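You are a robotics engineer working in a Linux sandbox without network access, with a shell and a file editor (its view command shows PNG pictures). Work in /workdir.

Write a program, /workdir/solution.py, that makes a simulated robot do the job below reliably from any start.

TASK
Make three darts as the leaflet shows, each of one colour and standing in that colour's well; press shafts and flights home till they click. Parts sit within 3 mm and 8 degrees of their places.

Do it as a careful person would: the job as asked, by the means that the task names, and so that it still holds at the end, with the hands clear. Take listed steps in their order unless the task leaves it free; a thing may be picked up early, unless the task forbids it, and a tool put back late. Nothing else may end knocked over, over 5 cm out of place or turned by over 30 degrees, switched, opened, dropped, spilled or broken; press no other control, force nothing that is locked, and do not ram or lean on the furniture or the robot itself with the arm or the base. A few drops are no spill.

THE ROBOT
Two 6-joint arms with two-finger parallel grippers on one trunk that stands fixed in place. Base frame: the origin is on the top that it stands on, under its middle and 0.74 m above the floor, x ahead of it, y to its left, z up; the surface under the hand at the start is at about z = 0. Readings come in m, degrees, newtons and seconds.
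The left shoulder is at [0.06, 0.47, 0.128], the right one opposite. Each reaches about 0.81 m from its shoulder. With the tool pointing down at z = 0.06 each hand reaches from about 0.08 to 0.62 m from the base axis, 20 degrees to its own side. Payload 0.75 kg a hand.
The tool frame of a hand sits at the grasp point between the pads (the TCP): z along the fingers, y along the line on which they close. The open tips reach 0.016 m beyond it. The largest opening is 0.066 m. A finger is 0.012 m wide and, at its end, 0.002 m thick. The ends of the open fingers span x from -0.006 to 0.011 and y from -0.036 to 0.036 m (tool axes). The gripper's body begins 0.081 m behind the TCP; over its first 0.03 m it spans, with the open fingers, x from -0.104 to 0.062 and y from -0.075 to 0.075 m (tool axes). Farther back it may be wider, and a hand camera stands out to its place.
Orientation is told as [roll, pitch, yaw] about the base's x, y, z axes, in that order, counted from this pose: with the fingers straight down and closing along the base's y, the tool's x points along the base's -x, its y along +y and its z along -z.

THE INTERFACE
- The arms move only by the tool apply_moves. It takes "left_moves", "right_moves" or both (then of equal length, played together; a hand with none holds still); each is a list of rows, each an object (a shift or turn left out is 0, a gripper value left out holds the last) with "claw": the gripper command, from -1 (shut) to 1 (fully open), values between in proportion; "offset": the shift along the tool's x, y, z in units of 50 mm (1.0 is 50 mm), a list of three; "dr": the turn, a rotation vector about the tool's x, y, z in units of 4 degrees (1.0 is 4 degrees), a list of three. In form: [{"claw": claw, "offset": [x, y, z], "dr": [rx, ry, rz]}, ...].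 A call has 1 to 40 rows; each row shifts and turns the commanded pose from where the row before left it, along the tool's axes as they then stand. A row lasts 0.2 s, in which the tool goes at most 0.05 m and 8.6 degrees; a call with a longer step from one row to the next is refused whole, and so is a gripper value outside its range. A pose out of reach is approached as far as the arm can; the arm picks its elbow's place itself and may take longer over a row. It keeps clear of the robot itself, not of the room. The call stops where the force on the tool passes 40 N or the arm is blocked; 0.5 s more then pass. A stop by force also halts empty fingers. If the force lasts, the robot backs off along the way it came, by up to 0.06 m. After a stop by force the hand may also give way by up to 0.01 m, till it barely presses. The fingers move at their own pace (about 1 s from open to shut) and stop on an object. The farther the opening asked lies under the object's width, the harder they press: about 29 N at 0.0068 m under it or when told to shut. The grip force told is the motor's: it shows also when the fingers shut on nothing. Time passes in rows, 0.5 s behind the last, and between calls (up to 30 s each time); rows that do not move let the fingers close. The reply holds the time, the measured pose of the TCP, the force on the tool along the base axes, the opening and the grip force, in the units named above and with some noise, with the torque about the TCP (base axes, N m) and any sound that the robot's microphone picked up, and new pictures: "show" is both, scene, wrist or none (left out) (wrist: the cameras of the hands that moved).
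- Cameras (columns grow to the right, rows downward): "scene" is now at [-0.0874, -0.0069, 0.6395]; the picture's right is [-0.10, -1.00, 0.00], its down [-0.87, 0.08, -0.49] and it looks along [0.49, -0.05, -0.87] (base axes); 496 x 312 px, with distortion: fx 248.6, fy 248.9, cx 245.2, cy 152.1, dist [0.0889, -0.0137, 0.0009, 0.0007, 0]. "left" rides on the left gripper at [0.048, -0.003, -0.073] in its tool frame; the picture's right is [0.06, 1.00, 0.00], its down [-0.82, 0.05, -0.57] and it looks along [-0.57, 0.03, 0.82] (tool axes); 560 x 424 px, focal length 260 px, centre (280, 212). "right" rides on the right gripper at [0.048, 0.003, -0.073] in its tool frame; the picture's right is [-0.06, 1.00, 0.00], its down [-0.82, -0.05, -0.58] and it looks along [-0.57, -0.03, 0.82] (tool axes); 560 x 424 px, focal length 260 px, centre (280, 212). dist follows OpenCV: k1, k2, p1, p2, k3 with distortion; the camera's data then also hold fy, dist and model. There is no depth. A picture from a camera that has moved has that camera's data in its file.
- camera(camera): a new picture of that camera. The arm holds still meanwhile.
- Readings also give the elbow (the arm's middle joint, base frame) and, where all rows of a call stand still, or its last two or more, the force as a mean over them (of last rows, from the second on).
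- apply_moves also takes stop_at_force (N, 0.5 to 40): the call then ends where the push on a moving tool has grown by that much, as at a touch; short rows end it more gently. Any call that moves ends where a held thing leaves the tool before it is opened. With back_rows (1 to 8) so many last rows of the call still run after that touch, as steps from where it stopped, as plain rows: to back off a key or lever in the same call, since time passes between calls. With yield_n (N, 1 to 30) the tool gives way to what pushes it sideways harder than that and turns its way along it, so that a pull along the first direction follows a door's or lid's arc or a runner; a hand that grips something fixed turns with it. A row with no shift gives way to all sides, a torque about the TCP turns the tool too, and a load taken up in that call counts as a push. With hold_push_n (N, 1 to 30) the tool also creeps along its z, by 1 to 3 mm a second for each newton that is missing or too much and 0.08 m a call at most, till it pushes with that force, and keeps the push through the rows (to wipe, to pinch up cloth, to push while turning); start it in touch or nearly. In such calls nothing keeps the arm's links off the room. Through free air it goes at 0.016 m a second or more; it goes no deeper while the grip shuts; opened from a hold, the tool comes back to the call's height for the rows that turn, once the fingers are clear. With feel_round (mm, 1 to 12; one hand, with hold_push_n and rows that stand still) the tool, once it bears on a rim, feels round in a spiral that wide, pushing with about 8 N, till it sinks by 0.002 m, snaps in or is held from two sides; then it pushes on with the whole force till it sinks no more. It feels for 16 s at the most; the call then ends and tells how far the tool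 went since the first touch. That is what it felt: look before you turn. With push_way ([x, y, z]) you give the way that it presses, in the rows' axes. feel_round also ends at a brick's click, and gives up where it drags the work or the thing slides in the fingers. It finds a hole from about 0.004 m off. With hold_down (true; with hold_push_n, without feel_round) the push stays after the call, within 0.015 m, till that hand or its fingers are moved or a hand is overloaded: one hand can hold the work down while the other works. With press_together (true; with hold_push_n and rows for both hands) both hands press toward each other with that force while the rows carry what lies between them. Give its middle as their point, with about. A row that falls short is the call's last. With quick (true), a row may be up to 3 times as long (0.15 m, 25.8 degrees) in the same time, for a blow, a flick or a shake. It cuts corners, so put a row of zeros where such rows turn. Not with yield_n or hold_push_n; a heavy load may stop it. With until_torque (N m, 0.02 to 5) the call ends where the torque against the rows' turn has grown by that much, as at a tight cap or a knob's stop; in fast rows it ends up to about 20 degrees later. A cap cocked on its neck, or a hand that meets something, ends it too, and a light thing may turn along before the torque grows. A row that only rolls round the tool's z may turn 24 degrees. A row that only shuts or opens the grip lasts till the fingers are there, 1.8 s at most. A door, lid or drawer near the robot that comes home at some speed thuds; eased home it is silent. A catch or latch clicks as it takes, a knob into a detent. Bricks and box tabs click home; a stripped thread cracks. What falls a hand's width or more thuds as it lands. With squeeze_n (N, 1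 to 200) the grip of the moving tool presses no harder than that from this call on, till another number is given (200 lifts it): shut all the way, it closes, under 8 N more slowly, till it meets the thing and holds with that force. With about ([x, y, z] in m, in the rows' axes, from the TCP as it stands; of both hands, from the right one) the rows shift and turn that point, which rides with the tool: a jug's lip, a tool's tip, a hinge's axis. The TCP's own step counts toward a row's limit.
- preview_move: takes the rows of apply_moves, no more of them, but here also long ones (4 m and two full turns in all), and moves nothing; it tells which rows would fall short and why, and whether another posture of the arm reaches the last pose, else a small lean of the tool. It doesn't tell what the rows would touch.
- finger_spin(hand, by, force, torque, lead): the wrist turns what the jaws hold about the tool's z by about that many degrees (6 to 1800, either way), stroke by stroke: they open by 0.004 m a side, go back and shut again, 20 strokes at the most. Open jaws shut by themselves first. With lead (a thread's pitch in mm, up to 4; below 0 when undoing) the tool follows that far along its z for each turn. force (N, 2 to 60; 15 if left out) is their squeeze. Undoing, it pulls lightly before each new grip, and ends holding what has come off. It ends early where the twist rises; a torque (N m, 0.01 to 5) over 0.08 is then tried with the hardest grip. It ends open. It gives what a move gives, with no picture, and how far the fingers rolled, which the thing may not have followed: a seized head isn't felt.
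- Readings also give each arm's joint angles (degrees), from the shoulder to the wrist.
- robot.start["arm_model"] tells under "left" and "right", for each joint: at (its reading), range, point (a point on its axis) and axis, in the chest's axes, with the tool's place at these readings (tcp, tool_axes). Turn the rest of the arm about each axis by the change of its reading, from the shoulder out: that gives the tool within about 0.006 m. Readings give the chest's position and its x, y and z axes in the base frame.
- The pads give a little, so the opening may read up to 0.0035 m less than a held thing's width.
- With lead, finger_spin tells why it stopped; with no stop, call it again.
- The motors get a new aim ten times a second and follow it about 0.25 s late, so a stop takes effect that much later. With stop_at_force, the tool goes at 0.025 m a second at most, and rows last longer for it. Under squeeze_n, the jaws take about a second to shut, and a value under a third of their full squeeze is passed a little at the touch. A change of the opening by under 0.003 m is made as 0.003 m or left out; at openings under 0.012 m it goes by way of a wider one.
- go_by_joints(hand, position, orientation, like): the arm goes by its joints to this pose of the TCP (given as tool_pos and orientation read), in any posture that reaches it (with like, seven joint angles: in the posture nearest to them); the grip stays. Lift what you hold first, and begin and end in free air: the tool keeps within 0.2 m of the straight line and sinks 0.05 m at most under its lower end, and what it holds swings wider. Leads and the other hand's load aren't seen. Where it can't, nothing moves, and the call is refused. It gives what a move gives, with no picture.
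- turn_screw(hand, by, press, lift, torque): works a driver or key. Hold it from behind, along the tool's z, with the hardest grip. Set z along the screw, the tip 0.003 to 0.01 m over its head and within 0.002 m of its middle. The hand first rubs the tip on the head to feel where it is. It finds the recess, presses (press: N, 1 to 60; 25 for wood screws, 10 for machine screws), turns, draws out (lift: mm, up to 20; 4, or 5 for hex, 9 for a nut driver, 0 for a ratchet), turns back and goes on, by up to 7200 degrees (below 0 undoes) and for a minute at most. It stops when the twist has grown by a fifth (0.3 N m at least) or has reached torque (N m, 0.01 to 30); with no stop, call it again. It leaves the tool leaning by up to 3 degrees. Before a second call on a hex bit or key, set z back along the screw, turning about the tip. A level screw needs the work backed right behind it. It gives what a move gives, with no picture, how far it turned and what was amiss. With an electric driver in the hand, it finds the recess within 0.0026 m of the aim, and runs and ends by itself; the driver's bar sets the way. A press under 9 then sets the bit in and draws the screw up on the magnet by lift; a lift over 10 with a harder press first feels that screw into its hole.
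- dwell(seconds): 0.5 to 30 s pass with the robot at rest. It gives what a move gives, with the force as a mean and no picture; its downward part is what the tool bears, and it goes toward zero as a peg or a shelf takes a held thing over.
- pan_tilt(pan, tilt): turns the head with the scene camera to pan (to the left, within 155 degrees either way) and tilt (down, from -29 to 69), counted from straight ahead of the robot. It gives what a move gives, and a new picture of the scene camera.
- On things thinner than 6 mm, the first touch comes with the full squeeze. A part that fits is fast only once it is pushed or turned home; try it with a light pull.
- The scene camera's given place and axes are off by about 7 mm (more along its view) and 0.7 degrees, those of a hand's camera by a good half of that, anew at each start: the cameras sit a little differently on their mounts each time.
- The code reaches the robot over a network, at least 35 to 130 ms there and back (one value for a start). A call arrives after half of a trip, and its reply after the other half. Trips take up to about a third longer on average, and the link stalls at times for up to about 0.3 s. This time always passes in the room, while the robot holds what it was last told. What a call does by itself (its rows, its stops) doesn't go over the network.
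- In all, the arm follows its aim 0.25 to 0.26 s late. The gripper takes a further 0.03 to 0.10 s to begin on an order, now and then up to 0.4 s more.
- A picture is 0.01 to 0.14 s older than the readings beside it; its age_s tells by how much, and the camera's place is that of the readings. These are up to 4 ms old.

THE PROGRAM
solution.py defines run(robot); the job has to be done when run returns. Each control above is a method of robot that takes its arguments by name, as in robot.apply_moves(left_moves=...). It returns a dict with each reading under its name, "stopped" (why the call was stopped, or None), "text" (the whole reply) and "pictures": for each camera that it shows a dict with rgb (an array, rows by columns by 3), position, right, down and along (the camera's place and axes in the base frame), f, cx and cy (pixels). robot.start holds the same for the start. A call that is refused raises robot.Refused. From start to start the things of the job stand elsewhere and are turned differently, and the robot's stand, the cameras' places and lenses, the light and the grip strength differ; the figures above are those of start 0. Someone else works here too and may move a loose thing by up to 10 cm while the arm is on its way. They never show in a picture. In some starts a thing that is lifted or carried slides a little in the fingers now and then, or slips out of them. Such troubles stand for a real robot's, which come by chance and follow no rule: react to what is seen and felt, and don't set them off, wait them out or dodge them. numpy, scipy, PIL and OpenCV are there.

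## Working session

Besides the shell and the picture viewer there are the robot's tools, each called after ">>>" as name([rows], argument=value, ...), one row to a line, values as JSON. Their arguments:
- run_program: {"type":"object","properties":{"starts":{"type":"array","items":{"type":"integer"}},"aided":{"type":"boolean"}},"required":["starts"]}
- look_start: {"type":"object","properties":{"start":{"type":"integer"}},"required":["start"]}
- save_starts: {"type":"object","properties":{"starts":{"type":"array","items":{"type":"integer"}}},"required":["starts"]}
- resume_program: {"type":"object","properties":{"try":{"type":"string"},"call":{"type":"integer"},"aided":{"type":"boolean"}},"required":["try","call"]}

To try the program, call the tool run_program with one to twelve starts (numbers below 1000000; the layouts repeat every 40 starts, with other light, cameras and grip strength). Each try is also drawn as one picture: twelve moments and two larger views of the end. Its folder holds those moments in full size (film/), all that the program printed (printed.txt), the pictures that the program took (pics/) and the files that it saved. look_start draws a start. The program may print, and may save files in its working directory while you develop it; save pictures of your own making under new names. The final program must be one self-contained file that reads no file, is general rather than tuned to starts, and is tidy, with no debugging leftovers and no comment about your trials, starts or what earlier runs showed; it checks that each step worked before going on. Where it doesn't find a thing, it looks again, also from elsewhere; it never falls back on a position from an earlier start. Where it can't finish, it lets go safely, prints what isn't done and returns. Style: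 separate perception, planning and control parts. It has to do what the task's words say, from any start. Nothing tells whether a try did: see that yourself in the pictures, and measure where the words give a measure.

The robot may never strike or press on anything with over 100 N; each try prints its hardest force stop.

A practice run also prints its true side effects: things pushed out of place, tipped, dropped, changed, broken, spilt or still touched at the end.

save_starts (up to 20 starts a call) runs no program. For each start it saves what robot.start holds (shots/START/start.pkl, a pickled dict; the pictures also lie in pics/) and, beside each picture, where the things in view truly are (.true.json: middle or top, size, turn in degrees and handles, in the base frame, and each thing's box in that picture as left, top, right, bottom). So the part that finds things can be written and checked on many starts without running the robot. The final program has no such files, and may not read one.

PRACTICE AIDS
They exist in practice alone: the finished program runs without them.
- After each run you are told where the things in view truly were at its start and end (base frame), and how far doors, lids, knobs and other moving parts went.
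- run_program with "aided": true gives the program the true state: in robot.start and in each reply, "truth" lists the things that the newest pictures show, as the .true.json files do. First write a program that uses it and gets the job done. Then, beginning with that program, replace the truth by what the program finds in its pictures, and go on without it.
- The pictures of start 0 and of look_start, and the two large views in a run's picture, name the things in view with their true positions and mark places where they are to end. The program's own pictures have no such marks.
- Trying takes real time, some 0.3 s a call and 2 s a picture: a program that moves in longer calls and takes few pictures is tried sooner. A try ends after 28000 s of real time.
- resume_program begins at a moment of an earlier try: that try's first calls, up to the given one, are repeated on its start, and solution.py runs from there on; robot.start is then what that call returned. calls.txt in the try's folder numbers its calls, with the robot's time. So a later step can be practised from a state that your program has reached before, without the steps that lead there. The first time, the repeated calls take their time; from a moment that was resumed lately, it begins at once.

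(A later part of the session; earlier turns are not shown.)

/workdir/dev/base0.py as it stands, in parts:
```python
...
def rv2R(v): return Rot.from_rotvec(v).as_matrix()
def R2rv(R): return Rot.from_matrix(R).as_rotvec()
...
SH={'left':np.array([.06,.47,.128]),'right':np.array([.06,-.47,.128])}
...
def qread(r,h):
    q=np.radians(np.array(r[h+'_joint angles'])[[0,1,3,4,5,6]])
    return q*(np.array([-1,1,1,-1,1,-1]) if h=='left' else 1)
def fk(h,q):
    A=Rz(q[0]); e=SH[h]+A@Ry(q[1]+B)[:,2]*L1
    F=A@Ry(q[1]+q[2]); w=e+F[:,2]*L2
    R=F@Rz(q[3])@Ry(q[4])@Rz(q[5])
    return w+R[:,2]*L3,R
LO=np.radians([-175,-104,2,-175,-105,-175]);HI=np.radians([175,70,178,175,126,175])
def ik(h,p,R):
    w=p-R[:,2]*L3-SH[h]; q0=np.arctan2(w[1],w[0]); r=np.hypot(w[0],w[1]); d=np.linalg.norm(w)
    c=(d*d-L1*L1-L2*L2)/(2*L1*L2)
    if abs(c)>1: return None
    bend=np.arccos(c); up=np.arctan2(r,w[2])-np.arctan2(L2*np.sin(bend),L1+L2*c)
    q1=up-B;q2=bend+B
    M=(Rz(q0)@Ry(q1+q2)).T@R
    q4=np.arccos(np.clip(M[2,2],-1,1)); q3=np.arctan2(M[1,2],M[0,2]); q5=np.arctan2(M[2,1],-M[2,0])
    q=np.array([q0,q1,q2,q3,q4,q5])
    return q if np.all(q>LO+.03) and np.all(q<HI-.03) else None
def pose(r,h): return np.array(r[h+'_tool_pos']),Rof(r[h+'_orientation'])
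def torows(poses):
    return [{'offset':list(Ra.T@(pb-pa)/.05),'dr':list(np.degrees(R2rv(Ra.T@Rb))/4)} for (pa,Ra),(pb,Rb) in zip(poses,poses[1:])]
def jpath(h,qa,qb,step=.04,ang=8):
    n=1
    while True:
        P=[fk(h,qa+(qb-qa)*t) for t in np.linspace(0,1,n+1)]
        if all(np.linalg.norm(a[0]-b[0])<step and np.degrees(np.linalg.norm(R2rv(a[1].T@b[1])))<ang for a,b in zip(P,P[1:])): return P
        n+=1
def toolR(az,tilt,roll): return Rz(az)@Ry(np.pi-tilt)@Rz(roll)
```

```bash
cd /workdir; sed -i 's/    return q if np.all(q>LO+.03) and np.all(q<HI-.03) else None/    return q if not lim or np.all(q>LO+.03) and np.all(q<HI-.03) else None/; s/^def ik(h,p,R):/def ik(h,p,R,lim=True):/' dev/base0.py
cat dev/base0.py > solution.py; cat >> solution.py <<'E'
def run(robot):
    r=robot.start; log=[]; t0=time.time(); h='right'
    Q=[ik(h,*pose(r,h))]
    def play(qs,tag,**k):
        P=[fk(h,Q[0])]+[fk(h,q) for q in qs]
        r=robot.apply_moves(right_moves=torows(P),**k); Q[0]=qs[-1]
        log.append((tag,r['clock'],qs[-1].copy(),ik(h,*pose(r,h),False),r[h+'_contact_force'],r[h+'_ft_torque'],qread(r,h)))
    for k,(p,R) in enumerate(((np.array([.27,-.08,.12]),toolR(.9,.1,0)),(np.array([.27,0,.17]),toolR(.3,.7,0)))):
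        q0=ik(h,p,R); play([Q[0]+(q0-Q[0])*t for t in np.linspace(0,1,16)[1:]],'go')
        for i in range(6): play([q0]*5,'hold')
        for a in list(np.arange(1,9))+list(np.arange(7,-9,-1))+list(np.arange(-7,1)):
            play([q0+np.radians(.2)*a],'ramp')
        for i in range(3): play([q0]*10,'hold')
        for rep in range(2):
            amp=np.radians([0,1.2,1.2,0,0,0])
            play([q0+amp*s for s in(1,1,-.8,-.8,.6,.6,-.45,-.45,.3,.3,-.2,-.2,0,0)],'dither')
            play([q0]*10,'hold'); amp=-amp
        for a in(3,-3,5,-5):
            play([q0+np.radians(a)*t for t in(.33,.66,1)],'step');play([Q[0]]*3,'hold');play([Q[0]]*3,'hold')
    print('real',time.time()-t0,log[-1][1])
    pickle.dump(log,open('log.pkl','wb'))
E
```

```text
(no output)
```

>>> run_program(starts=[1])

```text
start 1: the program crashed; ended at 62 s after 50 calls; force stops 0; side effects: none; picture: runs/007_start1/film.png
truly, at the start (base frame, m): dart stand middle [0.279, -0.038, 0.016], turned -89.0 degrees; red dart nose middle [0.157, -0.13, 0.014], turned -27.0 degrees; brass collar middle [0.166, -0.017, 0.006], turned -60.0 degrees; blue dart nose middle [0.299, 0.401, 0.014], turned 172.0 degrees; brass collar middle [0.371, -0.143, 0.006], turned 67.0 degrees; green dart nose middle [0.339, 0.192, 0.023], turned -129.0 degrees; brass collar middle [0.196, -0.135, 0.006], turned -59.0 degrees; red dart shaft middle [0.38, 0.173, 0.071], turned -90.0 degrees; red dart flight middle [0.462, -0.36, 0.023], turned -8.0 degrees; blue dart shaft middle [0.38, 0.303, 0.071], turned -90.0 degrees; blue dart flight middle [0.178, -0.204, 0.023], turned 4.0 degrees; green dart shaft middle [0.38, 0.238, 0.071], turned -90.0 degrees; green dart flight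 middle [0.172, -0.385, 0.023], turned 173.0 degrees; shaft board middle [0.32, 0.238, 0.017], turned -90.0 degrees; flight board middle [0.32, -0.293, 0.011], turned -90.0 degrees; dart leaflet middle [0.566, -0.028, 0.133], turned -90.0 degrees
truly, at the end (base frame, m): dart stand middle [0.279, -0.038, 0.016], turned -89.0 degrees; red dart nose middle [0.157, -0.13, 0.014], turned -27.0 degrees; brass collar middle [0.166, -0.017, 0.006], turned -60.0 degrees; blue dart nose middle [0.299, 0.401, 0.014], turned 172.0 degrees; brass collar middle [0.371, -0.143, 0.006], turned 67.0 degrees; green dart nose middle [0.339, 0.192, 0.023], turned -129.0 degrees; brass collar middle [0.196, -0.135, 0.006], turned -59.0 degrees; red dart shaft middle [0.38, 0.173, 0.071], turned -90.0 degrees; blue dart shaft middle [0.38, 0.303, 0.071], turned -90.0 degrees; blue dart flight middle [0.178, -0.204, 0.023], turned 4.0 degrees; green dart shaft middle [0.38, 0.238, 0.071], turned -90.0 degrees; green dart flight middle [0.172, -0.385, 0.023], turned 173.0 degrees; flight board middle [0.32, -0.293, 0.011], turned -90.0 degrees; shaft board middle [0.32, 0.238, 0.017], turned -90.0 degrees; dart leaflet middle [0.566, -0.028, 0.133], turned -90.0 degrees
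Traceback (most recent call last):
  File "solution.py", line 59, in run
    play([q0+np.radians(a)*t for t in(.33,.66,1)],'step');play([Q[0]]*3,'hold');play([Q[0]]*3,'hold')
    ~~~~^^^^^^^^^^^^^^^^^^^^^^^^^^^^^^^^^^^^^^^^^^^^^^^^^
  File "solution.py", line 46, in play
    r=robot.apply_moves(right_moves=torows(P),**k); Q[0]=qs[-1]
Refused: row 1 steps farther than a row can; nothing moved
```

```bash
cd /workdir; python3 - <<'E'
import pickle,numpy as np,glob
np.set_printoptions(precision=2,suppress=True,linewidth=200)
log=pickle.load(open(sorted(glob.glob('runs/*/log.pkl'))[-1],'rb'))
n=len(log)//2
for tag,t,c,q,f,m,qr in log[:n]+log[n:n+7]+log[-16:]:
    if tag=='go': q0=c
    print(tag,t,round(np.degrees(c-q0)[1],1),np.degrees(q-q0),f)
E
```

```text
Traceback (most recent call last):
  File "<stdin>", line 5, in <module>
ValueError: too many values to unpack (expected 7)
```

```bash
cd /workdir; sed -i 's/for a in(3,-3,5,-5):/for a in(2,-2,2,-2):/; s/play(\[q0+np.radians(a)\*t for t in(.33,.66,1)\],/play([Q[0]+(q0+np.radians(a)-Q[0])*t for t in(.2,.4,.6,.8,1)],/' solution.py
cat > tmp/k.py <<'E'
import pickle,numpy as np,glob
np.set_printoptions(precision=2,suppress=True,linewidth=200)
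log=pickle.load(open(sorted(glob.glob('runs/*/log.pkl'))[-1],'rb'))
n=len(log)//2
for tag,t,c,q,f,m,qr in log[:n]+log[n:n+7]+log[-16:]:
    if tag=='go': q0=c
    print(tag,t,round(np.degrees(c-q0)[1],1),np.degrees(q-q0),f)
E
```

```text
(no output)
```

>>> run_program(starts=[1], aided=true)

```text
start 1: the program ran to its end; ended at 147 s after 116 calls; force stops 0; side effects: none; picture: runs/008_start1/film.png
truly, at the start (base frame, m): dart stand middle [0.279, -0.038, 0.016], turned -89.0 degrees; red dart nose middle [0.157, -0.13, 0.014], turned -27.0 degrees; brass collar middle [0.166, -0.017, 0.006], turned -60.0 degrees; blue dart nose middle [0.299, 0.401, 0.014], turned 172.0 degrees; brass collar middle [0.371, -0.143, 0.006], turned 67.0 degrees; green dart nose middle [0.339, 0.192, 0.023], turned -129.0 degrees; brass collar middle [0.196, -0.135, 0.006], turned -59.0 degrees; red dart shaft middle [0.38, 0.173, 0.071], turned -90.0 degrees; red dart flight middle [0.462, -0.36, 0.023], turned -8.0 degrees; blue dart shaft middle [0.38, 0.303, 0.071], turned -90.0 degrees; blue dart flight middle [0.178, -0.204, 0.023], turned 4.0 degrees; green dart shaft middle [0.38, 0.238, 0.071], turned -90.0 degrees; green dart flight middle [0.172, -0.385, 0.023], turned 173.0 degrees; shaft board middle [0.32, 0.238, 0.017], turned -90.0 degrees; flight board middle [0.32, -0.293, 0.011], turned -90.0 degrees; dart leaflet middle [0.566, -0.028, 0.133], turned -90.0 degrees
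truly, at the end (base frame, m): dart stand middle [0.279, -0.038, 0.016], turned -89.0 degrees; red dart nose middle [0.157, -0.13, 0.014], turned -27.0 degrees; brass collar middle [0.166, -0.017, 0.006], turned -60.0 degrees; blue dart nose middle [0.299, 0.401, 0.014], turned 172.0 degrees; brass collar middle [0.371, -0.143, 0.006], turned 67.0 degrees; green dart nose middle [0.339, 0.192, 0.023], turned -129.0 degrees; brass collar middle [0.196, -0.135, 0.006], turned -59.0 degrees; red dart shaft middle [0.38, 0.173, 0.071], turned -90.0 degrees; blue dart shaft middle [0.38, 0.303, 0.071], turned -90.0 degrees; blue dart flight middle [0.178, -0.204, 0.023], turned 4.0 degrees; green dart shaft middle [0.38, 0.238, 0.071], turned -90.0 degrees; green dart flight middle [0.172, -0.385, 0.023], turned 173.0 degrees; shaft board middle [0.32, 0.238, 0.017], turned -90.0 degrees; dart leaflet middle [0.566, -0.028, 0.133], turned -90.0 degrees; flight board middle [0.32, -0.293, 0.011], turned -90.0 degrees
real 162.40878200531006 147.4
```

```bash
cd /workdir; python3 tmp/k.py
```

```text
go 3.6 0.0 [-0.09 -0.47 -0.35 -0.12  0.36  0.3 ] [0.1, 2.2, 3.6]
hold 5.1 0.0 [-0.12 -0.46 -0.21 -0.11  0.21  0.17] [0.1, 0.9, 3.1]
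hold 6.7 0.0 [-0.13 -0.42 -0.2  -0.09  0.25  0.16] [1.1, 0.2, 2.5]
hold 8.3 0.0 [-0.11 -0.47 -0.03 -0.09  0.13  0.18] [1.3, 1.3, 2.0]
hold 9.9 0.0 [-0.13 -0.48  0.06 -0.09  0.06  0.16] [1.2, -0.4, 1.9]
hold 11.5 0.0 [-0.15 -0.41 -0.04 -0.07  0.18  0.13] [0.2, 1.6, 2.8]
hold 13.0 0.0 [-0.16 -0.41  0.03 -0.05  0.12  0.02] [-0.5, 0.5, 1.7]
ramp 13.8 0.2 [-0.02 -0.35  0.01 -0.07  0.07  0.17] [0.8, 0.5, 2.9]
ramp 14.6 0.4 [ 0.15 -0.2   0.21  0.21  0.09  0.24] [1.7, 1.0, 2.3]
ramp 15.4 0.6 [0.41 0.04 0.45 0.42 0.28 0.53] [1.6, 2.0, 1.3]
ramp 16.2 0.8 [0.54 0.48 0.44 0.71 0.7  0.56] [0.2, -0.6, 1.1]
ramp 17.0 1.0 [0.82 0.54 0.66 0.67 0.84 0.86] [0.9, 1.4, 3.0]
ramp 17.9 1.2 [0.87 0.72 0.92 1.01 0.96 0.79] [1.1, 0.3, 2.5]
ramp 18.8 1.4 [1.19 1.02 1.   1.24 1.23 1.24] [-0.8, 1.1, 2.7]
ramp 19.8 1.6 [1.39 1.22 1.28 1.39 1.44 1.49] [-0.3, -0.2, 1.6]
ramp 20.5 1.4 [1.5  1.26 1.39 1.31 1.4  1.53] [-2.7, -5.7, -2.0]
ramp 21.3 1.2 [1.43 1.32 1.27 1.   1.52 1.57] [-3.2, -4.4, -1.3]
ramp 22.2 1.0 [1.13 1.36 1.01 0.94 1.46 1.29] [-3.1, -4.4, -2.6]
ramp 23.0 0.8 [1.03 1.24 1.1  0.59 0.84 1.01] [1.1, 0.6, -0.3]
ramp 23.7 0.6 [0.9  1.32 0.89 0.34 0.82 0.97] [0.3, 0.7, -2.0]
ramp 24.5 0.4 [0.52 1.32 0.78 0.4  0.61 0.57] [-0.3, 1.4, -3.8]
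ramp 25.3 0.2 [0.34 1.26 0.59 0.34 0.56 0.51] [-0.7, 0.3, -4.0]
ramp 26.1 0.0 [ 0.19  1.06  0.4  -0.13  0.23  0.52] [1.9, 0.8, -3.9]
ramp 26.9 -0.2 [ 0.07  0.82  0.38 -0.5   0.04 -0.05] [-0.5, 1.2, -4.1]
ramp 27.7 -0.4 [-0.41  0.72 -0.09 -0.47 -0.02 -0.45] [1.0, 2.9, -3.6]
ramp 28.5 -0.6 [-0.45  0.38 -0.17 -0.79 -0.26 -0.58] [0.4, 0.1, -3.8]
ramp 29.4 -0.8 [-0.61 -0.04 -0.43 -0.9  -0.77 -0.61] [0.3, 0.3, -3.6]
ramp 30.2 -1.0 [-0.86 -0.01 -0.7  -0.99 -0.62 -0.82] [0.3, 1.1, -2.7]
ramp 30.9 -1.2 [-1.08 -0.3  -0.77 -1.31 -1.02 -1.02] [0.3, 1.4, -3.6]
ramp 31.8 -1.4 [-1.36 -0.39 -0.98 -1.32 -1.14 -1.39] [0.8, 1.5, -3.0]
ramp 32.6 -1.6 [-1.36 -0.58 -1.08 -1.71 -1.29 -1.34] [0.5, 1.5, -4.1]
ramp 33.4 -1.4 [-1.38 -0.61 -1.19 -1.63 -1.37 -1.4 ] [0.8, 2.8, -2.5]
ramp 34.1 -1.2 [-1.2  -0.71 -1.1  -1.54 -1.36 -1.35] [1.6, 3.5, 0.3]
ramp 34.9 -1.0 [-1.09 -0.67 -1.16 -1.18 -1.   -1.3 ] [1.6, 2.4, -0.9]
ramp 35.7 -0.8 [-0.88 -0.71 -0.84 -1.12 -0.79 -1.11] [0.6, -0.3, -0.9]
ramp 36.5 -0.6 [-0.6  -0.69 -0.88 -1.08 -0.55 -0.46] [-0.1, -0.8, 0.7]
ramp 37.3 -0.4 [-0.46 -0.71 -0.56 -0.62 -0.53 -0.29] [1.2, 1.5, 1.9]
ramp 38.0 -0.2 [-0.22 -0.64 -0.27 -0.59 -0.49  0.05] [0.8, 1.6, 2.9]
ramp 38.8 0.0 [-0.1  -0.33 -0.23 -0.41 -0.35  0.21] [0.2, 0.0, 2.3]
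hold 41.4 0.0 [-0.13 -0.28 -0.19 -0.37 -0.25  0.17] [-0.4, -0.7, 1.8]
hold 44.0 0.0 [-0.12 -0.3  -0.06 -0.37 -0.36  0.18] [0.0, -1.7, 0.7]
hold 46.6 0.0 [-0.08 -0.25 -0.06 -0.36 -0.31  0.21] [-0.3, -0.8, 1.4]
dither 49.9 0.0 [-0.02  0.36 -0.15 -0.08  0.03  0.18] [2.7, 3.9, 1.8]
hold 52.5 0.0 [-0.03  0.33 -0.1  -0.07  0.02  0.17] [0.8, 4.4, 0.8]
dither 55.9 0.0 [-0.    0.14 -0.08 -0.2   0.11  0.24] [-1.8, -2.9, -1.3]
hold 58.5 0.0 [-0.01  0.16 -0.13 -0.2   0.14  0.23] [-1.1, -3.1, -0.7]
step 60.0 2.0 [2.04 1.67 1.53 1.37 2.07 2.06] [0.1, -0.1, 1.3]
hold 61.2 2.0 [2.05 1.67 1.61 1.4  2.08 2.05] [-0.2, -0.7, 1.7]
hold 62.4 2.0 [2.04 1.74 1.54 1.42 2.18 2.04] [-0.3, -2.0, 1.3]
step 64.0 -2.0 [-2.02 -0.97 -1.53 -1.8  -1.77 -1.97] [0.8, 1.1, -3.2]
hold 65.2 -2.0 [-2.05 -0.94 -1.75 -1.81 -1.68 -2.  ] [-0.5, 0.5, -4.3]
hold 66.3 -2.0 [-2.06 -0.97 -1.79 -1.82 -1.7  -2.  ] [0.5, 0.0, -3.2]
step 67.9 2.0 [1.96 1.38 1.71 1.4  1.87 2.17] [0.1, 2.0, 0.8]
hold 69.1 2.0 [1.95 1.39 1.79 1.43 1.87 2.15] [0.3, 1.5, 1.3]
hold 70.3 2.0 [1.96 1.44 1.85 1.45 1.85 2.14] [0.2, -0.2, 2.0]
step 71.8 -2.0 [-1.87 -0.96 -1.65 -2.24 -1.49 -1.65] [1.1, 1.0, -3.0]
hold 73.0 -2.0 [-1.86 -1.02 -1.75 -2.27 -1.62 -1.73] [0.5, 1.7, -2.3]
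hold 74.2 -2.0 [-1.87 -1.07 -1.77 -2.29 -1.66 -1.74] [0.8, 2.7, -1.6]
go 77.6 0.0 [-1.89 -1.    0.86  3.6   0.67 -6.75] [-1.9, -4.5, 0.0]
hold 79.2 0.0 [-1.88 -0.94  0.81  3.6   0.66 -6.74] [-2.1, -6.4, -0.4]
hold 80.7 0.0 [-1.86 -0.86  0.73  3.49  0.64 -6.66] [-0.2, -5.0, 0.7]
hold 82.3 0.0 [-1.86 -0.84  0.7   3.49  0.65 -6.67] [-0.8, -3.2, 0.3]
hold 83.9 0.0 [-1.85 -0.82  0.67  3.49  0.66 -6.67] [0.5, -3.6, -0.3]
hold 85.5 0.0 [-1.85 -0.78  0.62  3.5   0.68 -6.68] [-1.5, -3.4, 0.1]
hold 87.0 0.0 [-1.84 -0.77  0.59  3.5   0.69 -6.68] [-0.8, -2.9, -0.1]
dither 123.1 0.0 [-3.46 -1.34 -1.41  2.49 -1.23 -8.47] [0.0, -1.7, -1.7]
hold 125.7 0.0 [-3.41 -1.36 -1.48  2.51 -1.12 -8.48] [-1.7, -2.0, -1.8]
dither 129.1 0.0 [-3.34 -1.49 -1.67  2.72 -1.07 -8.78] [0.3, 1.9, -0.2]
hold 131.7 0.0 [-3.34 -1.49 -1.68  2.72 -1.06 -8.79] [0.1, 2.0, -0.6]
step 133.2 2.0 [-1.92 -0.97  0.46  3.18  0.26 -6.57] [0.1, -0.7, 1.2]
hold 134.4 2.0 [-1.87 -0.93  0.47  3.11  0.34 -6.47] [0.5, -1.1, 2.1]
hold 135.6 2.0 [-1.89 -0.97  0.49  3.25  0.31 -6.65] [0.1, -1.4, 1.4]
step 137.2 -2.0 [ -5.91  -2.14  -4.8    1.84  -3.38 -11.67] [0.7, 2.1, -3.3]
hold 138.4 -2.0 [ -5.87  -2.18  -4.86   1.54  -3.37 -11.61] [0.1, 3.3, -3.1]
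hold 139.5 -2.0 [ -5.87  -2.24  -4.88   1.51  -3.45 -11.65] [1.3, 2.7, -2.4]
step 141.1 2.0 [-1.94 -0.89  0.17  3.2   0.23 -6.79] [0.9, 1.3, 2.2]
hold 142.3 2.0 [-1.95 -0.88  0.23  3.23  0.33 -6.86] [0.5, 0.6, 1.9]
hold 143.5 2.0 [-1.97 -0.87  0.24  3.33  0.33 -6.91] [0.9, 0.3, 1.5]
step 145.1 -2.0 [ -5.64  -1.94  -5.2    1.81  -3.03 -11.64] [-0.8, 1.2, -2.8]
hold 146.2 -2.0 [ -5.72  -1.99  -5.26   1.99  -3.18 -11.85] [-0.8, 0.4, -2.8]
hold 147.4 -2.0 [ -5.7   -2.03  -5.29   1.91  -3.18 -11.76] [0.1, 1.8, -2.9]
```

```bash
cd /workdir; cat dev/base0.py > solution.py; cat >> solution.py <<'E'
def run(robot):
    r=robot.start; log=[]; t0=time.time(); h='right'
    Q=[ik(h,*pose(r,h))]
    q0=ik(h,np.array([.27,-.1,.12]),toolR(1.05,0,0))
    r=robot.apply_moves(right_moves=torows(jpath(h,Q[0],q0))+[{}]*5)
    def do(tag,rows,**k):
        r=robot.apply_moves(right_moves=rows,**k); log.append((tag,r['clock'],*pose(r,h),r[h+'_contact_force']))
    o=lambda x,y,z:{'offset':[x/50,y/50,z/50]}
    for i in range(4): do('hold',[{}]*2)
    for i in range(8): do('tiny',[o(0,0,.02*(-1)**i)])
    for i in range(8): do('tiny10',[o(0,0,.02*(-1)**j) for j in range(10)])
    for i in range(8): do('updown',[o(0,0,-20),{},{},o(0,0,10),o(0,0,10)])
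    for i in range(8): do('updownslow',[o(0,0,-20),{},{}]+[o(0,0,2)]*10)
    for i in range(12): do('down1',[o(0,0,1)])
    for i in range(12): do('y.3',[o(0,.3,0)])
    for i in range(6): do('guard',[o(0,0,-20),{},{}]+[o(0,0,4)]*5,stop_at_force=30)
    pickle.dump(log,open('log.pkl','wb'))
    print(time.time()-t0,log[-1][1])
E
cat > tmp/k.py <<'E'
import sys; sys.path.insert(0,'/workdir/dev')
from base0 import *
import glob
np.set_printoptions(precision=1,suppress=True,linewidth=200)
log=pickle.load(open(sorted(glob.glob('runs/*/log.pkl'))[-1],'rb'))
R=toolR(1.05,0,0);last=None
for tag,t,p,Rr,f in log:
    if tag!=last: print('\n'+tag,end=' ');last=tag
    print(R.T@(p-[.27,-.1,.12])*1000,np.degrees(R2rv(R.T@Rr)),end=' | ')
E
```

```text
(no output)
```

>>> run_program(starts=[1], aided=true)

```text
start 1: the program ran to its end; ended at 107 s after 67 calls; force stops 0; side effects: none; picture: runs/009_start1/film.png
truly, at the start (base frame, m): dart stand middle [0.279, -0.038, 0.016], turned -89.0 degrees; red dart nose middle [0.157, -0.13, 0.014], turned -27.0 degrees; brass collar middle [0.166, -0.017, 0.006], turned -60.0 degrees; blue dart nose middle [0.299, 0.401, 0.014], turned 172.0 degrees; brass collar middle [0.371, -0.143, 0.006], turned 67.0 degrees; green dart nose middle [0.339, 0.192, 0.023], turned -129.0 degrees; brass collar middle [0.196, -0.135, 0.006], turned -59.0 degrees; red dart shaft middle [0.38, 0.173, 0.071], turned -90.0 degrees; red dart flight middle [0.462, -0.36, 0.023], turned -8.0 degrees; blue dart shaft middle [0.38, 0.303, 0.071], turned -90.0 degrees; blue dart flight middle [0.178, -0.204, 0.023], turned 4.0 degrees; green dart shaft middle [0.38, 0.238, 0.071], turned -90.0 degrees; green dart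 flight middle [0.172, -0.385, 0.023], turned 173.0 degrees; shaft board middle [0.32, 0.238, 0.017], turned -90.0 degrees; flight board middle [0.32, -0.293, 0.011], turned -90.0 degrees; dart leaflet middle [0.566, -0.028, 0.133], turned -90.0 degrees
truly, at the end (base frame, m): dart stand middle [0.279, -0.038, 0.016], turned -89.0 degrees; red dart nose middle [0.157, -0.13, 0.014], turned -27.0 degrees; brass collar middle [0.166, -0.017, 0.006], turned -60.0 degrees; blue dart nose middle [0.299, 0.401, 0.014], turned 172.0 degrees; brass collar middle [0.371, -0.143, 0.006], turned 67.0 degrees; green dart nose middle [0.339, 0.192, 0.023], turned -129.0 degrees; brass collar middle [0.196, -0.135, 0.006], turned -59.0 degrees; red dart shaft middle [0.38, 0.173, 0.071], turned -90.0 degrees; red dart flight middle [0.462, -0.36, 0.023], turned -8.0 degrees; blue dart shaft middle [0.38, 0.303, 0.071], turned -90.0 degrees; blue dart flight middle [0.178, -0.204, 0.023], turned 4.0 degrees; green dart shaft middle [0.38, 0.238, 0.071], turned -90.0 degrees; green dart flight middle [0.172, -0.385, 0.023], turned 173.0 degrees; flight board middle [0.32, -0.293, 0.011], turned -90.0 degrees; shaft board middle [0.32, 0.238, 0.017], turned -90.0 degrees; dart leaflet middle [0.566, -0.028, 0.133], turned -90.0 degrees
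116.24989080429077 107.3
```

```bash
cd /workdir; python3 tmp/k.py
```

```text
hold [-1.2 -0.9 -3.4] [ 0.  -0.4  0.3] | [-1.2 -0.9 -3.2] [ 0.  -0.4  0.3] | [-1.1 -1.  -3.1] [ 0.  -0.3  0.3] | [-1.1 -1.  -3. ] [ 0.  -0.3  0.3] | 
tiny [-1.1 -0.9 -3. ] [ 0.  -0.3  0.3] | [-1.1 -1.  -3. ] [ 0.  -0.3  0.3] | [-1.  -1.  -2.9] [ 0.  -0.3  0.3] | [-1.  -1.  -2.9] [ 0.  -0.2  0.3] | [-1.  -1.  -2.8] [ 0.  -0.2  0.3] | [-1.  -1.  -2.7] [ 0.  -0.2  0.3] | [-1.  -1.  -2.7] [ 0.  -0.2  0.3] | [-1.  -0.9 -2.6] [ 0.  -0.2  0.3] | 
tiny10 [-1.  -1.2 -2.4] [ 0.  -0.2  0.3] | [-1.  -1.2 -2.2] [ 0.  -0.1  0.2] | [-1.  -1.1 -2. ] [ 0.  -0.1  0.2] | [-0.9 -1.1 -1.9] [ 0.  -0.1  0.2] | [-0.6 -1.1 -1.7] [0.  0.  0.2] | [-0.6 -1.1 -1.6] [0.  0.  0.2] | [-0.6 -1.1 -1.5] [0.  0.  0.2] | [-0.6 -1.  -1.4] [0.  0.  0.2] | 
updown [-1.  -1.  -2.8] [0.  0.  0.2] | [-1.2 -1.1 -3.3] [ 0.  -0.1  0.2] | [-0.9 -1.  -2.9] [ 0.  -0.1  0.2] | [-1.5 -1.1 -3.9] [ 0.  -0.2  0.2] | [-1.  -1.  -3.6] [ 0.  -0.1  0.2] | [-1.  -1.1 -3.7] [ 0.  -0.1  0.2] | [-0.7 -0.9 -2.9] [0.  0.  0.2] | [-0.9 -0.9 -2.7] [ 0.  -0.1  0.2] | 
updownslow [-1.4 -0.8 -3.9] [ 0.  -0.2  0.2] | [-1.5 -0.9 -4.1] [ 0.  -0.3  0.2] | [-1.6 -0.8 -4.3] [ 0.  -0.3  0.2] | [-1.8 -0.8 -4.9] [ 0.  -0.3  0.2] | [-1.5 -0.9 -4.5] [ 0.  -0.3  0.2] | [-1.8 -0.8 -5.4] [ 0.  -0.4  0.2] | [-1.5 -0.8 -5. ] [ 0.  -0.4  0.2] | [-1.3 -0.6 -4.8] [ 0.  -0.3  0.2] | 
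down1 [-1.4 -0.8 -4.2] [ 0.  -0.4  0.2] | [-1.4 -0.7 -3.2] [ 0.  -0.4  0.2] | [-1.4 -0.9 -2.4] [ 0.  -0.5  0.2] | [-1.6 -0.8 -1.5] [ 0.  -0.5  0.2] | [-1.8 -0.8 -0.6] [ 0.  -0.5  0.2] | [-1.9 -0.7  0.1] [ 0.  -0.5  0.2] | [-1.9 -0.7  1.8] [ 0.  -0.5  0.2] | [-2.2 -0.7  2.6] [ 0.  -0.5  0.1] | [-2.1 -0.7  2.8] [ 0.  -0.4  0.1] | [-2.1 -0.7  4.1] [ 0.  -0.4  0.1] | [-2.  -0.6  5.1] [ 0.  -0.4  0.1] | [-1.8 -0.8  6.3] [ 0.  -0.4  0.1] | 
y.3 [-1.7 -0.8  6.5] [ 0.  -0.4  0.1] | [-1.6 -0.8  6.7] [ 0.  -0.4  0.1] | [-1.1 -0.7  8.3] [ 0.  -0.3  0.1] | [-0.9 -0.6  8.5] [ 0.  -0.2  0.1] | [-0.9 -0.   8.5] [ 0.  -0.2  0.1] | [-0.8  0.   8.6] [ 0.  -0.2  0.1] | [-0.8  0.1  8.8] [ 0.  -0.2  0.1] | [-0.6  1.2  8.9] [-0.  -0.1 -0. ] | [-0.6  1.2  9. ] [-0.  -0.1 -0. ] | [-0.6  1.2  9.1] [-0.  -0.1 -0. ] | [-0.6  1.2  9.2] [-0.  -0.1 -0. ] | [-0.5  1.6  9.3] [-0.  -0.1 -0. ] | 
guard [-1.2  3.3  8.5] [ 0.1 -0.3 -0. ] | [-0.9  3.3  9. ] [ 0.1 -0.3 -0. ] | [-0.9  3.4  8.3] [ 0.1 -0.3 -0. ] | [-1.7  3.1  7.6] [ 0.1 -0.4 -0. ] | [-1.4  3.1  7.5] [ 0.1 -0.4 -0. ] | [-1.4  3.1  7.3] [ 0.1 -0.4 -0. ] | 
```

```bash
cd /workdir/runs; for d in 006_start1 008_start1 009_start1; do stat -c '%y %n' $d/solution.py $d/log.pkl $d/film.png; done
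```

```text
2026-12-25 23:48:24.927230373 +0000 006_start1/solution.py
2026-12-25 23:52:39.063241092 +0000 006_start1/log.pkl
1970-01-01 00:00:00.000000000 +0000 006_start1/film.png
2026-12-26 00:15:32.696776710 +0000 008_start1/solution.py
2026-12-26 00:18:15.906944216 +0000 008_start1/log.pkl
1970-01-01 00:00:00.000000000 +0000 008_start1/film.png
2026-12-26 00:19:17.502501343 +0000 009_start1/solution.py
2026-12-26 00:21:14.570403696 +0000 009_start1/log.pkl
1970-01-01 00:00:00.000000000 +0000 009_start1/film.png
```

```bash
cd /workdir; cat >> dev/base0.py <<'E'
CAL={'left':(np.radians([0.64,-0.24,0.47,-1.68,-1.33,-3.1]),np.array([-3.07,.96,.63])/1e3,np.array([3.9,.8,2.5])/1e3,np.radians([.14,.06,-.05])),
     'right':(np.radians([-1.43,-0.42,0.02,5.0,-1.08,-2.59]),np.array([-4.6,-4.63,-1.38])/1e3,np.array([0,1.3,3.6])/1e3,np.radians([.27,.02,-.03]))}
def iktrue(h,p,R):
    q=ik(h,p-CAL[h][1],R); return None if q is None else q-CAL[h][0]
def truetool(r,h):
    q=ik(h,*pose(r,h),False); p,R=fk(h,q+CAL[h][0]); return p+CAL[h][1],R
def truecam(r,h):
    c=r['pictures'][h]; p0,Ra=pose(r,h); p1,R1=truetool(r,h); D=R1@Ra.T
    U,_,W=np.linalg.svd(np.c_[c['right'],c['down'],c['along']])
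    return p1+D@(c['position']-p0)+R1@CAL[h][2], rv2R(R1@CAL[h][3])@D@U@W
E
cat dev/base0.py > solution.py; cat >> solution.py <<'E'
def run(robot):
    r=robot.start; log=[]
    Q={h:ik(h,*pose(r,h)) for h in SH}
    def go(tag=None,claw=None,**tg):
        M={}
        for h,(p,R) in tg.items():
            q=iktrue(h,np.array(p,float),R)
            if q is None: print('no ik',tag,h); return
            M[h]=(q,torows(jpath(h,Q[h],q)))
        n=max(len(m[1]) for m in M.values())+1
        rows={h+'_moves':[dict(x,**({} if claw is None else {'claw':claw})) for x in m[1]+[{}]*(n-len(m[1]))] for h,m in M.items()}
        t=robot.preview_move(**rows)['text']
        if 'short' in t: print(tag,t[:150]); return
        if claw is not None:
            robot.apply_moves(**rows); rows={k:[{}]*4 for k in rows}
        r=robot.apply_moves(**rows,show='wrist' if tag else 'none')
        for h,m in M.items(): Q[h]=m[0]
        if tag: r['tag']=tag; log.append(r)
    d=np.radians
    def look(c,az,tilt,dist,roll=0):
        R=toolR(d(az),d(tilt),d(roll)); v=np.array([-.33,0,.94]); return (np.array(c)-R@(v*dist+[.048,0,-.073]),R)
    # the left gripper seen by the right camera
    obs=look([.28,.08,.20],75,55,.26)
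    for i,(roll,claw) in enumerate(((0,1),(-40,None),(45,None),(90,None),(135,-.4),(160,None),(-130,None),(-90,-1),(-50,None),(20,-.7))):
        go('grip%d'%i,claw=claw,left=([.28,.08,.15],toolR(d(-60),0,d(roll))),right=obs)
    go(claw=1,left=([.25,.33,.22],toolR(d(-30),0,0)),right=([.25,-.25,.2],toolR(d(50),0,0)))
    for i,(az,t) in enumerate(((50,0),(50,25),(110,20),(-20,15),(170,10))):
        go('flight%d'%i,right=look([.178,-.204,.02],az,t,.135))
    for i,(az,t) in enumerate(((60,0),(70,30),(120,30))):
        go('nose%d'%i,right=look([.175,-.132,.02],az,t,.135))
    go(right=([.25,-.15,.15],toolR(d(50),0,0)))
    go('well',right=look([.278,-.113,.03],60,-12,.125))
    go('well2',right=look([.278,-.113,.03],60,15,.125))
    go(right=([.25,-.3,.2],toolR(d(50),0,0)))
    go('rack',left=look([.38,.238,.1],-20,25,.2))
    go('rack2',left=look([.38,.238,.1],-60,40,.2))
    pickle.dump(log,open('log.pkl','wb'))
E
```

```text
(no output)
```

>>> run_program(starts=[1], aided=true)

```text
start 1: the program ran to its end; ended at 68 s after 54 calls; force stops 0; side effects: none; picture: runs/010_start1/film.png
truly, at the start (base frame, m): dart stand middle [0.279, -0.038, 0.016], turned -89.0 degrees; red dart nose middle [0.157, -0.13, 0.014], turned -27.0 degrees; brass collar middle [0.166, -0.017, 0.006], turned -60.0 degrees; blue dart nose middle [0.299, 0.401, 0.014], turned 172.0 degrees; brass collar middle [0.371, -0.143, 0.006], turned 67.0 degrees; green dart nose middle [0.339, 0.192, 0.023], turned -129.0 degrees; brass collar middle [0.196, -0.135, 0.006], turned -59.0 degrees; red dart shaft middle [0.38, 0.173, 0.071], turned -90.0 degrees; red dart flight middle [0.462, -0.36, 0.023], turned -8.0 degrees; blue dart shaft middle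 [0.38, 0.303, 0.071], turned -90.0 degrees; blue dart flight middle [0.178, -0.204, 0.023], turned 4.0 degrees; green dart shaft middle [0.38, 0.238, 0.071], turned -90.0 degrees; green dart flight middle [0.172, -0.385, 0.023], turned 173.0 degrees; shaft board middle [0.32, 0.238, 0.017], turned -90.0 degrees; flight board middle [0.32, -0.293, 0.011], turned -90.0 degrees; dart leaflet middle [0.566, -0.028, 0.133], turned -90.0 degrees
truly, at the end (base frame, m): dart stand middle [0.279, -0.038, 0.016], turned -89.0 degrees; red dart nose middle [0.157, -0.13, 0.014], turned -27.0 degrees; brass collar middle [0.166, -0.017, 0.006], turned -60.0 degrees; blue dart nose middle [0.299, 0.401, 0.014], turned 172.0 degrees; brass collar middle [0.371, -0.143, 0.006], turned 67.0 degrees; green dart nose middle [0.339, 0.192, 0.023], turned -129.0 degrees; brass collar middle [0.196, -0.135, 0.006], turned -59.0 degrees; red dart shaft middle [0.38, 0.173, 0.071], turned -90.0 degrees; red dart flight middle [0.462, -0.36, 0.023], turned -8.0 degrees; blue dart shaft middle [0.38, 0.303, 0.071], turned -90.0 degrees; blue dart flight middle [0.178, -0.204, 0.023], turned 4.0 degrees; green dart shaft middle [0.38, 0.238, 0.071], turned -90.0 degrees; green dart flight middle [0.172, -0.385, 0.023], turned 173.0 degrees; shaft board middle [0.32, 0.238, 0.017], turned -90.0 degrees; flight board middle [0.32, -0.293, 0.011], turned -90.0 degrees; dart leaflet middle [0.566, -0.028, 0.133], turned -90.0 degrees
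flight3 right hand would fall short: row 17, 18 (row 17: the arm would meet the robot's body; short by 0.003 m and 5.0 degrees; no clear posture reaches the l
```

```bash
cd /workdir; cat > tmp/k.py <<'E'
import sys; sys.path.insert(0,'/workdir/dev')
from base0 import *
log=pickle.load(open('runs/010_start1/log.pkl','rb'))
print([(r['tag'],r['left_opening']) for r in log])
# the left gripper, rectified onto its own mid planes with a centimetre grid
ims=[]
for r in log:
    if not r['tag'].startswith('grip'): continue
    ims.append(r['pictures']['right']['rgb'][::-1,::-1,::-1])
ims+=[ims[0]*0]*(12-len(ims))
cv2.imwrite('tmp/a.png',np.vstack([np.hstack(ims[i:i+3]) for i in range(0,9,3)]))
E
python3 tmp/k.py
```

```text
[('grip0', 0.0659), ('grip1', 0.0659), ('grip2', 0.0659), ('grip3', 0.0659), ('grip4', 0.0196), ('grip5', 0.0196), ('grip6', 0.0196), ('grip7', 0.0), ('grip8', 0.0), ('grip9', 0.01), ('flight0', 0.0659), ('flight1', 0.0659), ('flight2', 0.0659), ('flight4', 0.0659), ('nose0', 0.0659), ('nose1', 0.0659), ('nose2', 0.0659), ('well', 0.0659), ('well2', 0.0659), ('rack', 0.0659), ('rack2', 0.0659)]
```

View /workdir/tmp/a.png

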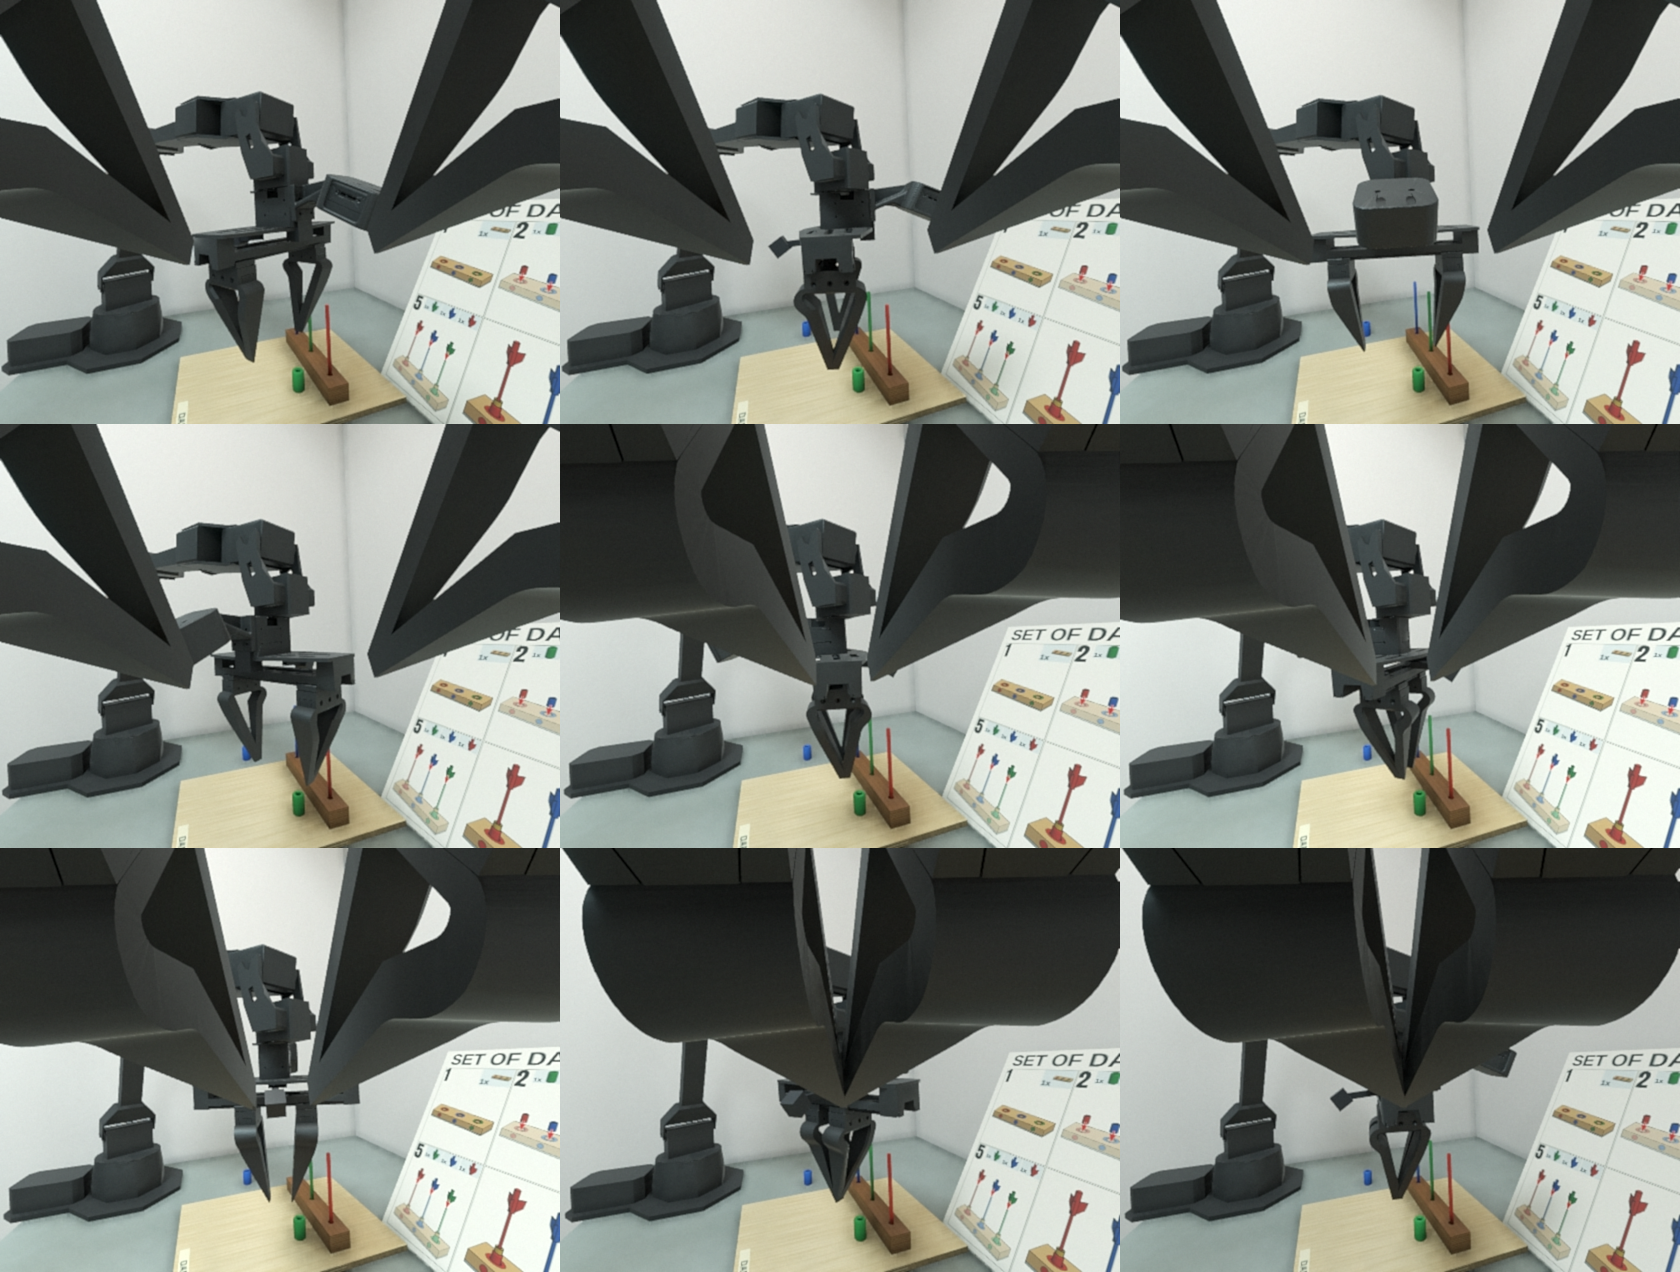

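```bash
cd /workdir; cat > dev/rect.py <<'E'
import sys; sys.path.insert(0,'/workdir/dev')
from base0 import *
def rectify(r,cam,O,A,Bv,ra,rb,s=4,grid=10,gain=1):
    p,R=truecam(r,cam); c=r['pictures'][cam]
    a,b=np.meshgrid(np.arange(ra[0],ra[1],1/s),np.arange(rb[0],rb[1],1/s))
    d=(O+a[...,None]*A/1e3+b[...,None]*Bv/1e3-p)@R
    uv=(d[...,:2]/d[...,2:]*c['f']+[279.5,211.5]).astype(np.float32)
    im=cv2.remap(c['rgb'][:,:,::-1],uv[...,0],uv[...,1],cv2.INTER_CUBIC)
    if gain!=1: im=(255*(im/255.)**gain).astype(np.uint8)
    ov=im.copy()
    for x in range(int(np.ceil(ra[0]/grid))*grid,ra[1],grid):
        X=int(round((x-ra[0])*s)); cv2.line(ov,(X,0),(X,9999),(0,255,255) if x==0 else (255,0,255),1)
        if x%(2*grid)==0: cv2.putText(im,str(x),(X+1,10),0,.4,(0,0,0),1);cv2.putText(ov,str(x),(X+1,10),0,.4,(0,0,0),1)
    for y in range(int(np.ceil(rb[0]/grid))*grid,rb[1],grid):
        Y=int(round((y-rb[0])*s)); cv2.line(ov,(0,Y),(9999,Y),(0,255,255) if y==0 else (255,0,255),1)
        if y%(2*grid)==0: cv2.putText(im,str(y),(1,Y-1),0,.4,(0,0,0),1);cv2.putText(ov,str(y),(1,Y-1),0,.4,(0,0,0),1)
    return cv2.addWeighted(im,.65,ov,.35,0)
def sheet(ims,cols,name):
    H=max(i.shape[0] for i in ims); W=max(i.shape[1] for i in ims); rows=(len(ims)+cols-1)//cols
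    o=np.zeros((H*rows,W*cols,3),np.uint8)
    for k,i in enumerate(ims): o[(k//cols)*H:(k//cols)*H+i.shape[0],(k%cols)*W:(k%cols)*W+i.shape[1]]=i
    cv2.imwrite(name,o)
E
cat > tmp/k.py <<'E'
import sys; sys.path.insert(0,'/workdir/dev')
from rect import *
L={r['tag']:r for r in pickle.load(open('runs/010_start1/log.pkl','rb'))}
ims=[]
r=L['grip1'];p,R=truetool(r,'left');ims.append(rectify(r,'right',p,R[:,0],R[:,2],(-120,80),(-240,25),3,gain=.6))
r=L['grip2'];p,R=truetool(r,'left');ims.append(rectify(r,'right',p,R[:,1],R[:,2],(-100,100),(-240,25),3,gain=.6))
r=L['grip8'];p,R=truetool(r,'left');ims.append(rectify(r,'right',p,R[:,0],R[:,2],(-120,80),(-240,25),3,gain=.6))
r=L['grip8'];p,R=truetool(r,'left');ims.append(rectify(r,'right',p,R[:,0],R[:,2],(-50,50),(-80,20),6,5,gain=.6))
r=L['grip2'];p,R=truetool(r,'left');ims.append(rectify(r,'right',p,R[:,1],R[:,2],(-20,80),(-80,20),6,5,gain=.6))
r=L['grip6'];p,R=truetool(r,'left');ims.append(rectify(r,'right',p,R[:,1],R[:,2],(-50,50),(-80,20),6,5,gain=.6))
sheet(ims,3,'tmp/a.png')
im=cv2.imread('tmp/a.png');cv2.imwrite('tmp/a.png',im[:1400])
for t in('grip1','grip2','grip8','grip6'):
    p,R=truetool(L[t],'left');print(t,R.T@(truecam(L[t],'right')[0]-p))
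E
python3 tmp/k.py
```

```text
grip1 [-0.0197 -0.2454 -0.1141]
grip2 [-0.246  -0.0044 -0.1152]
grip8 [ 0.0246 -0.2461 -0.1172]
grip6 [ 0.2459 -0.0184 -0.1166]
```

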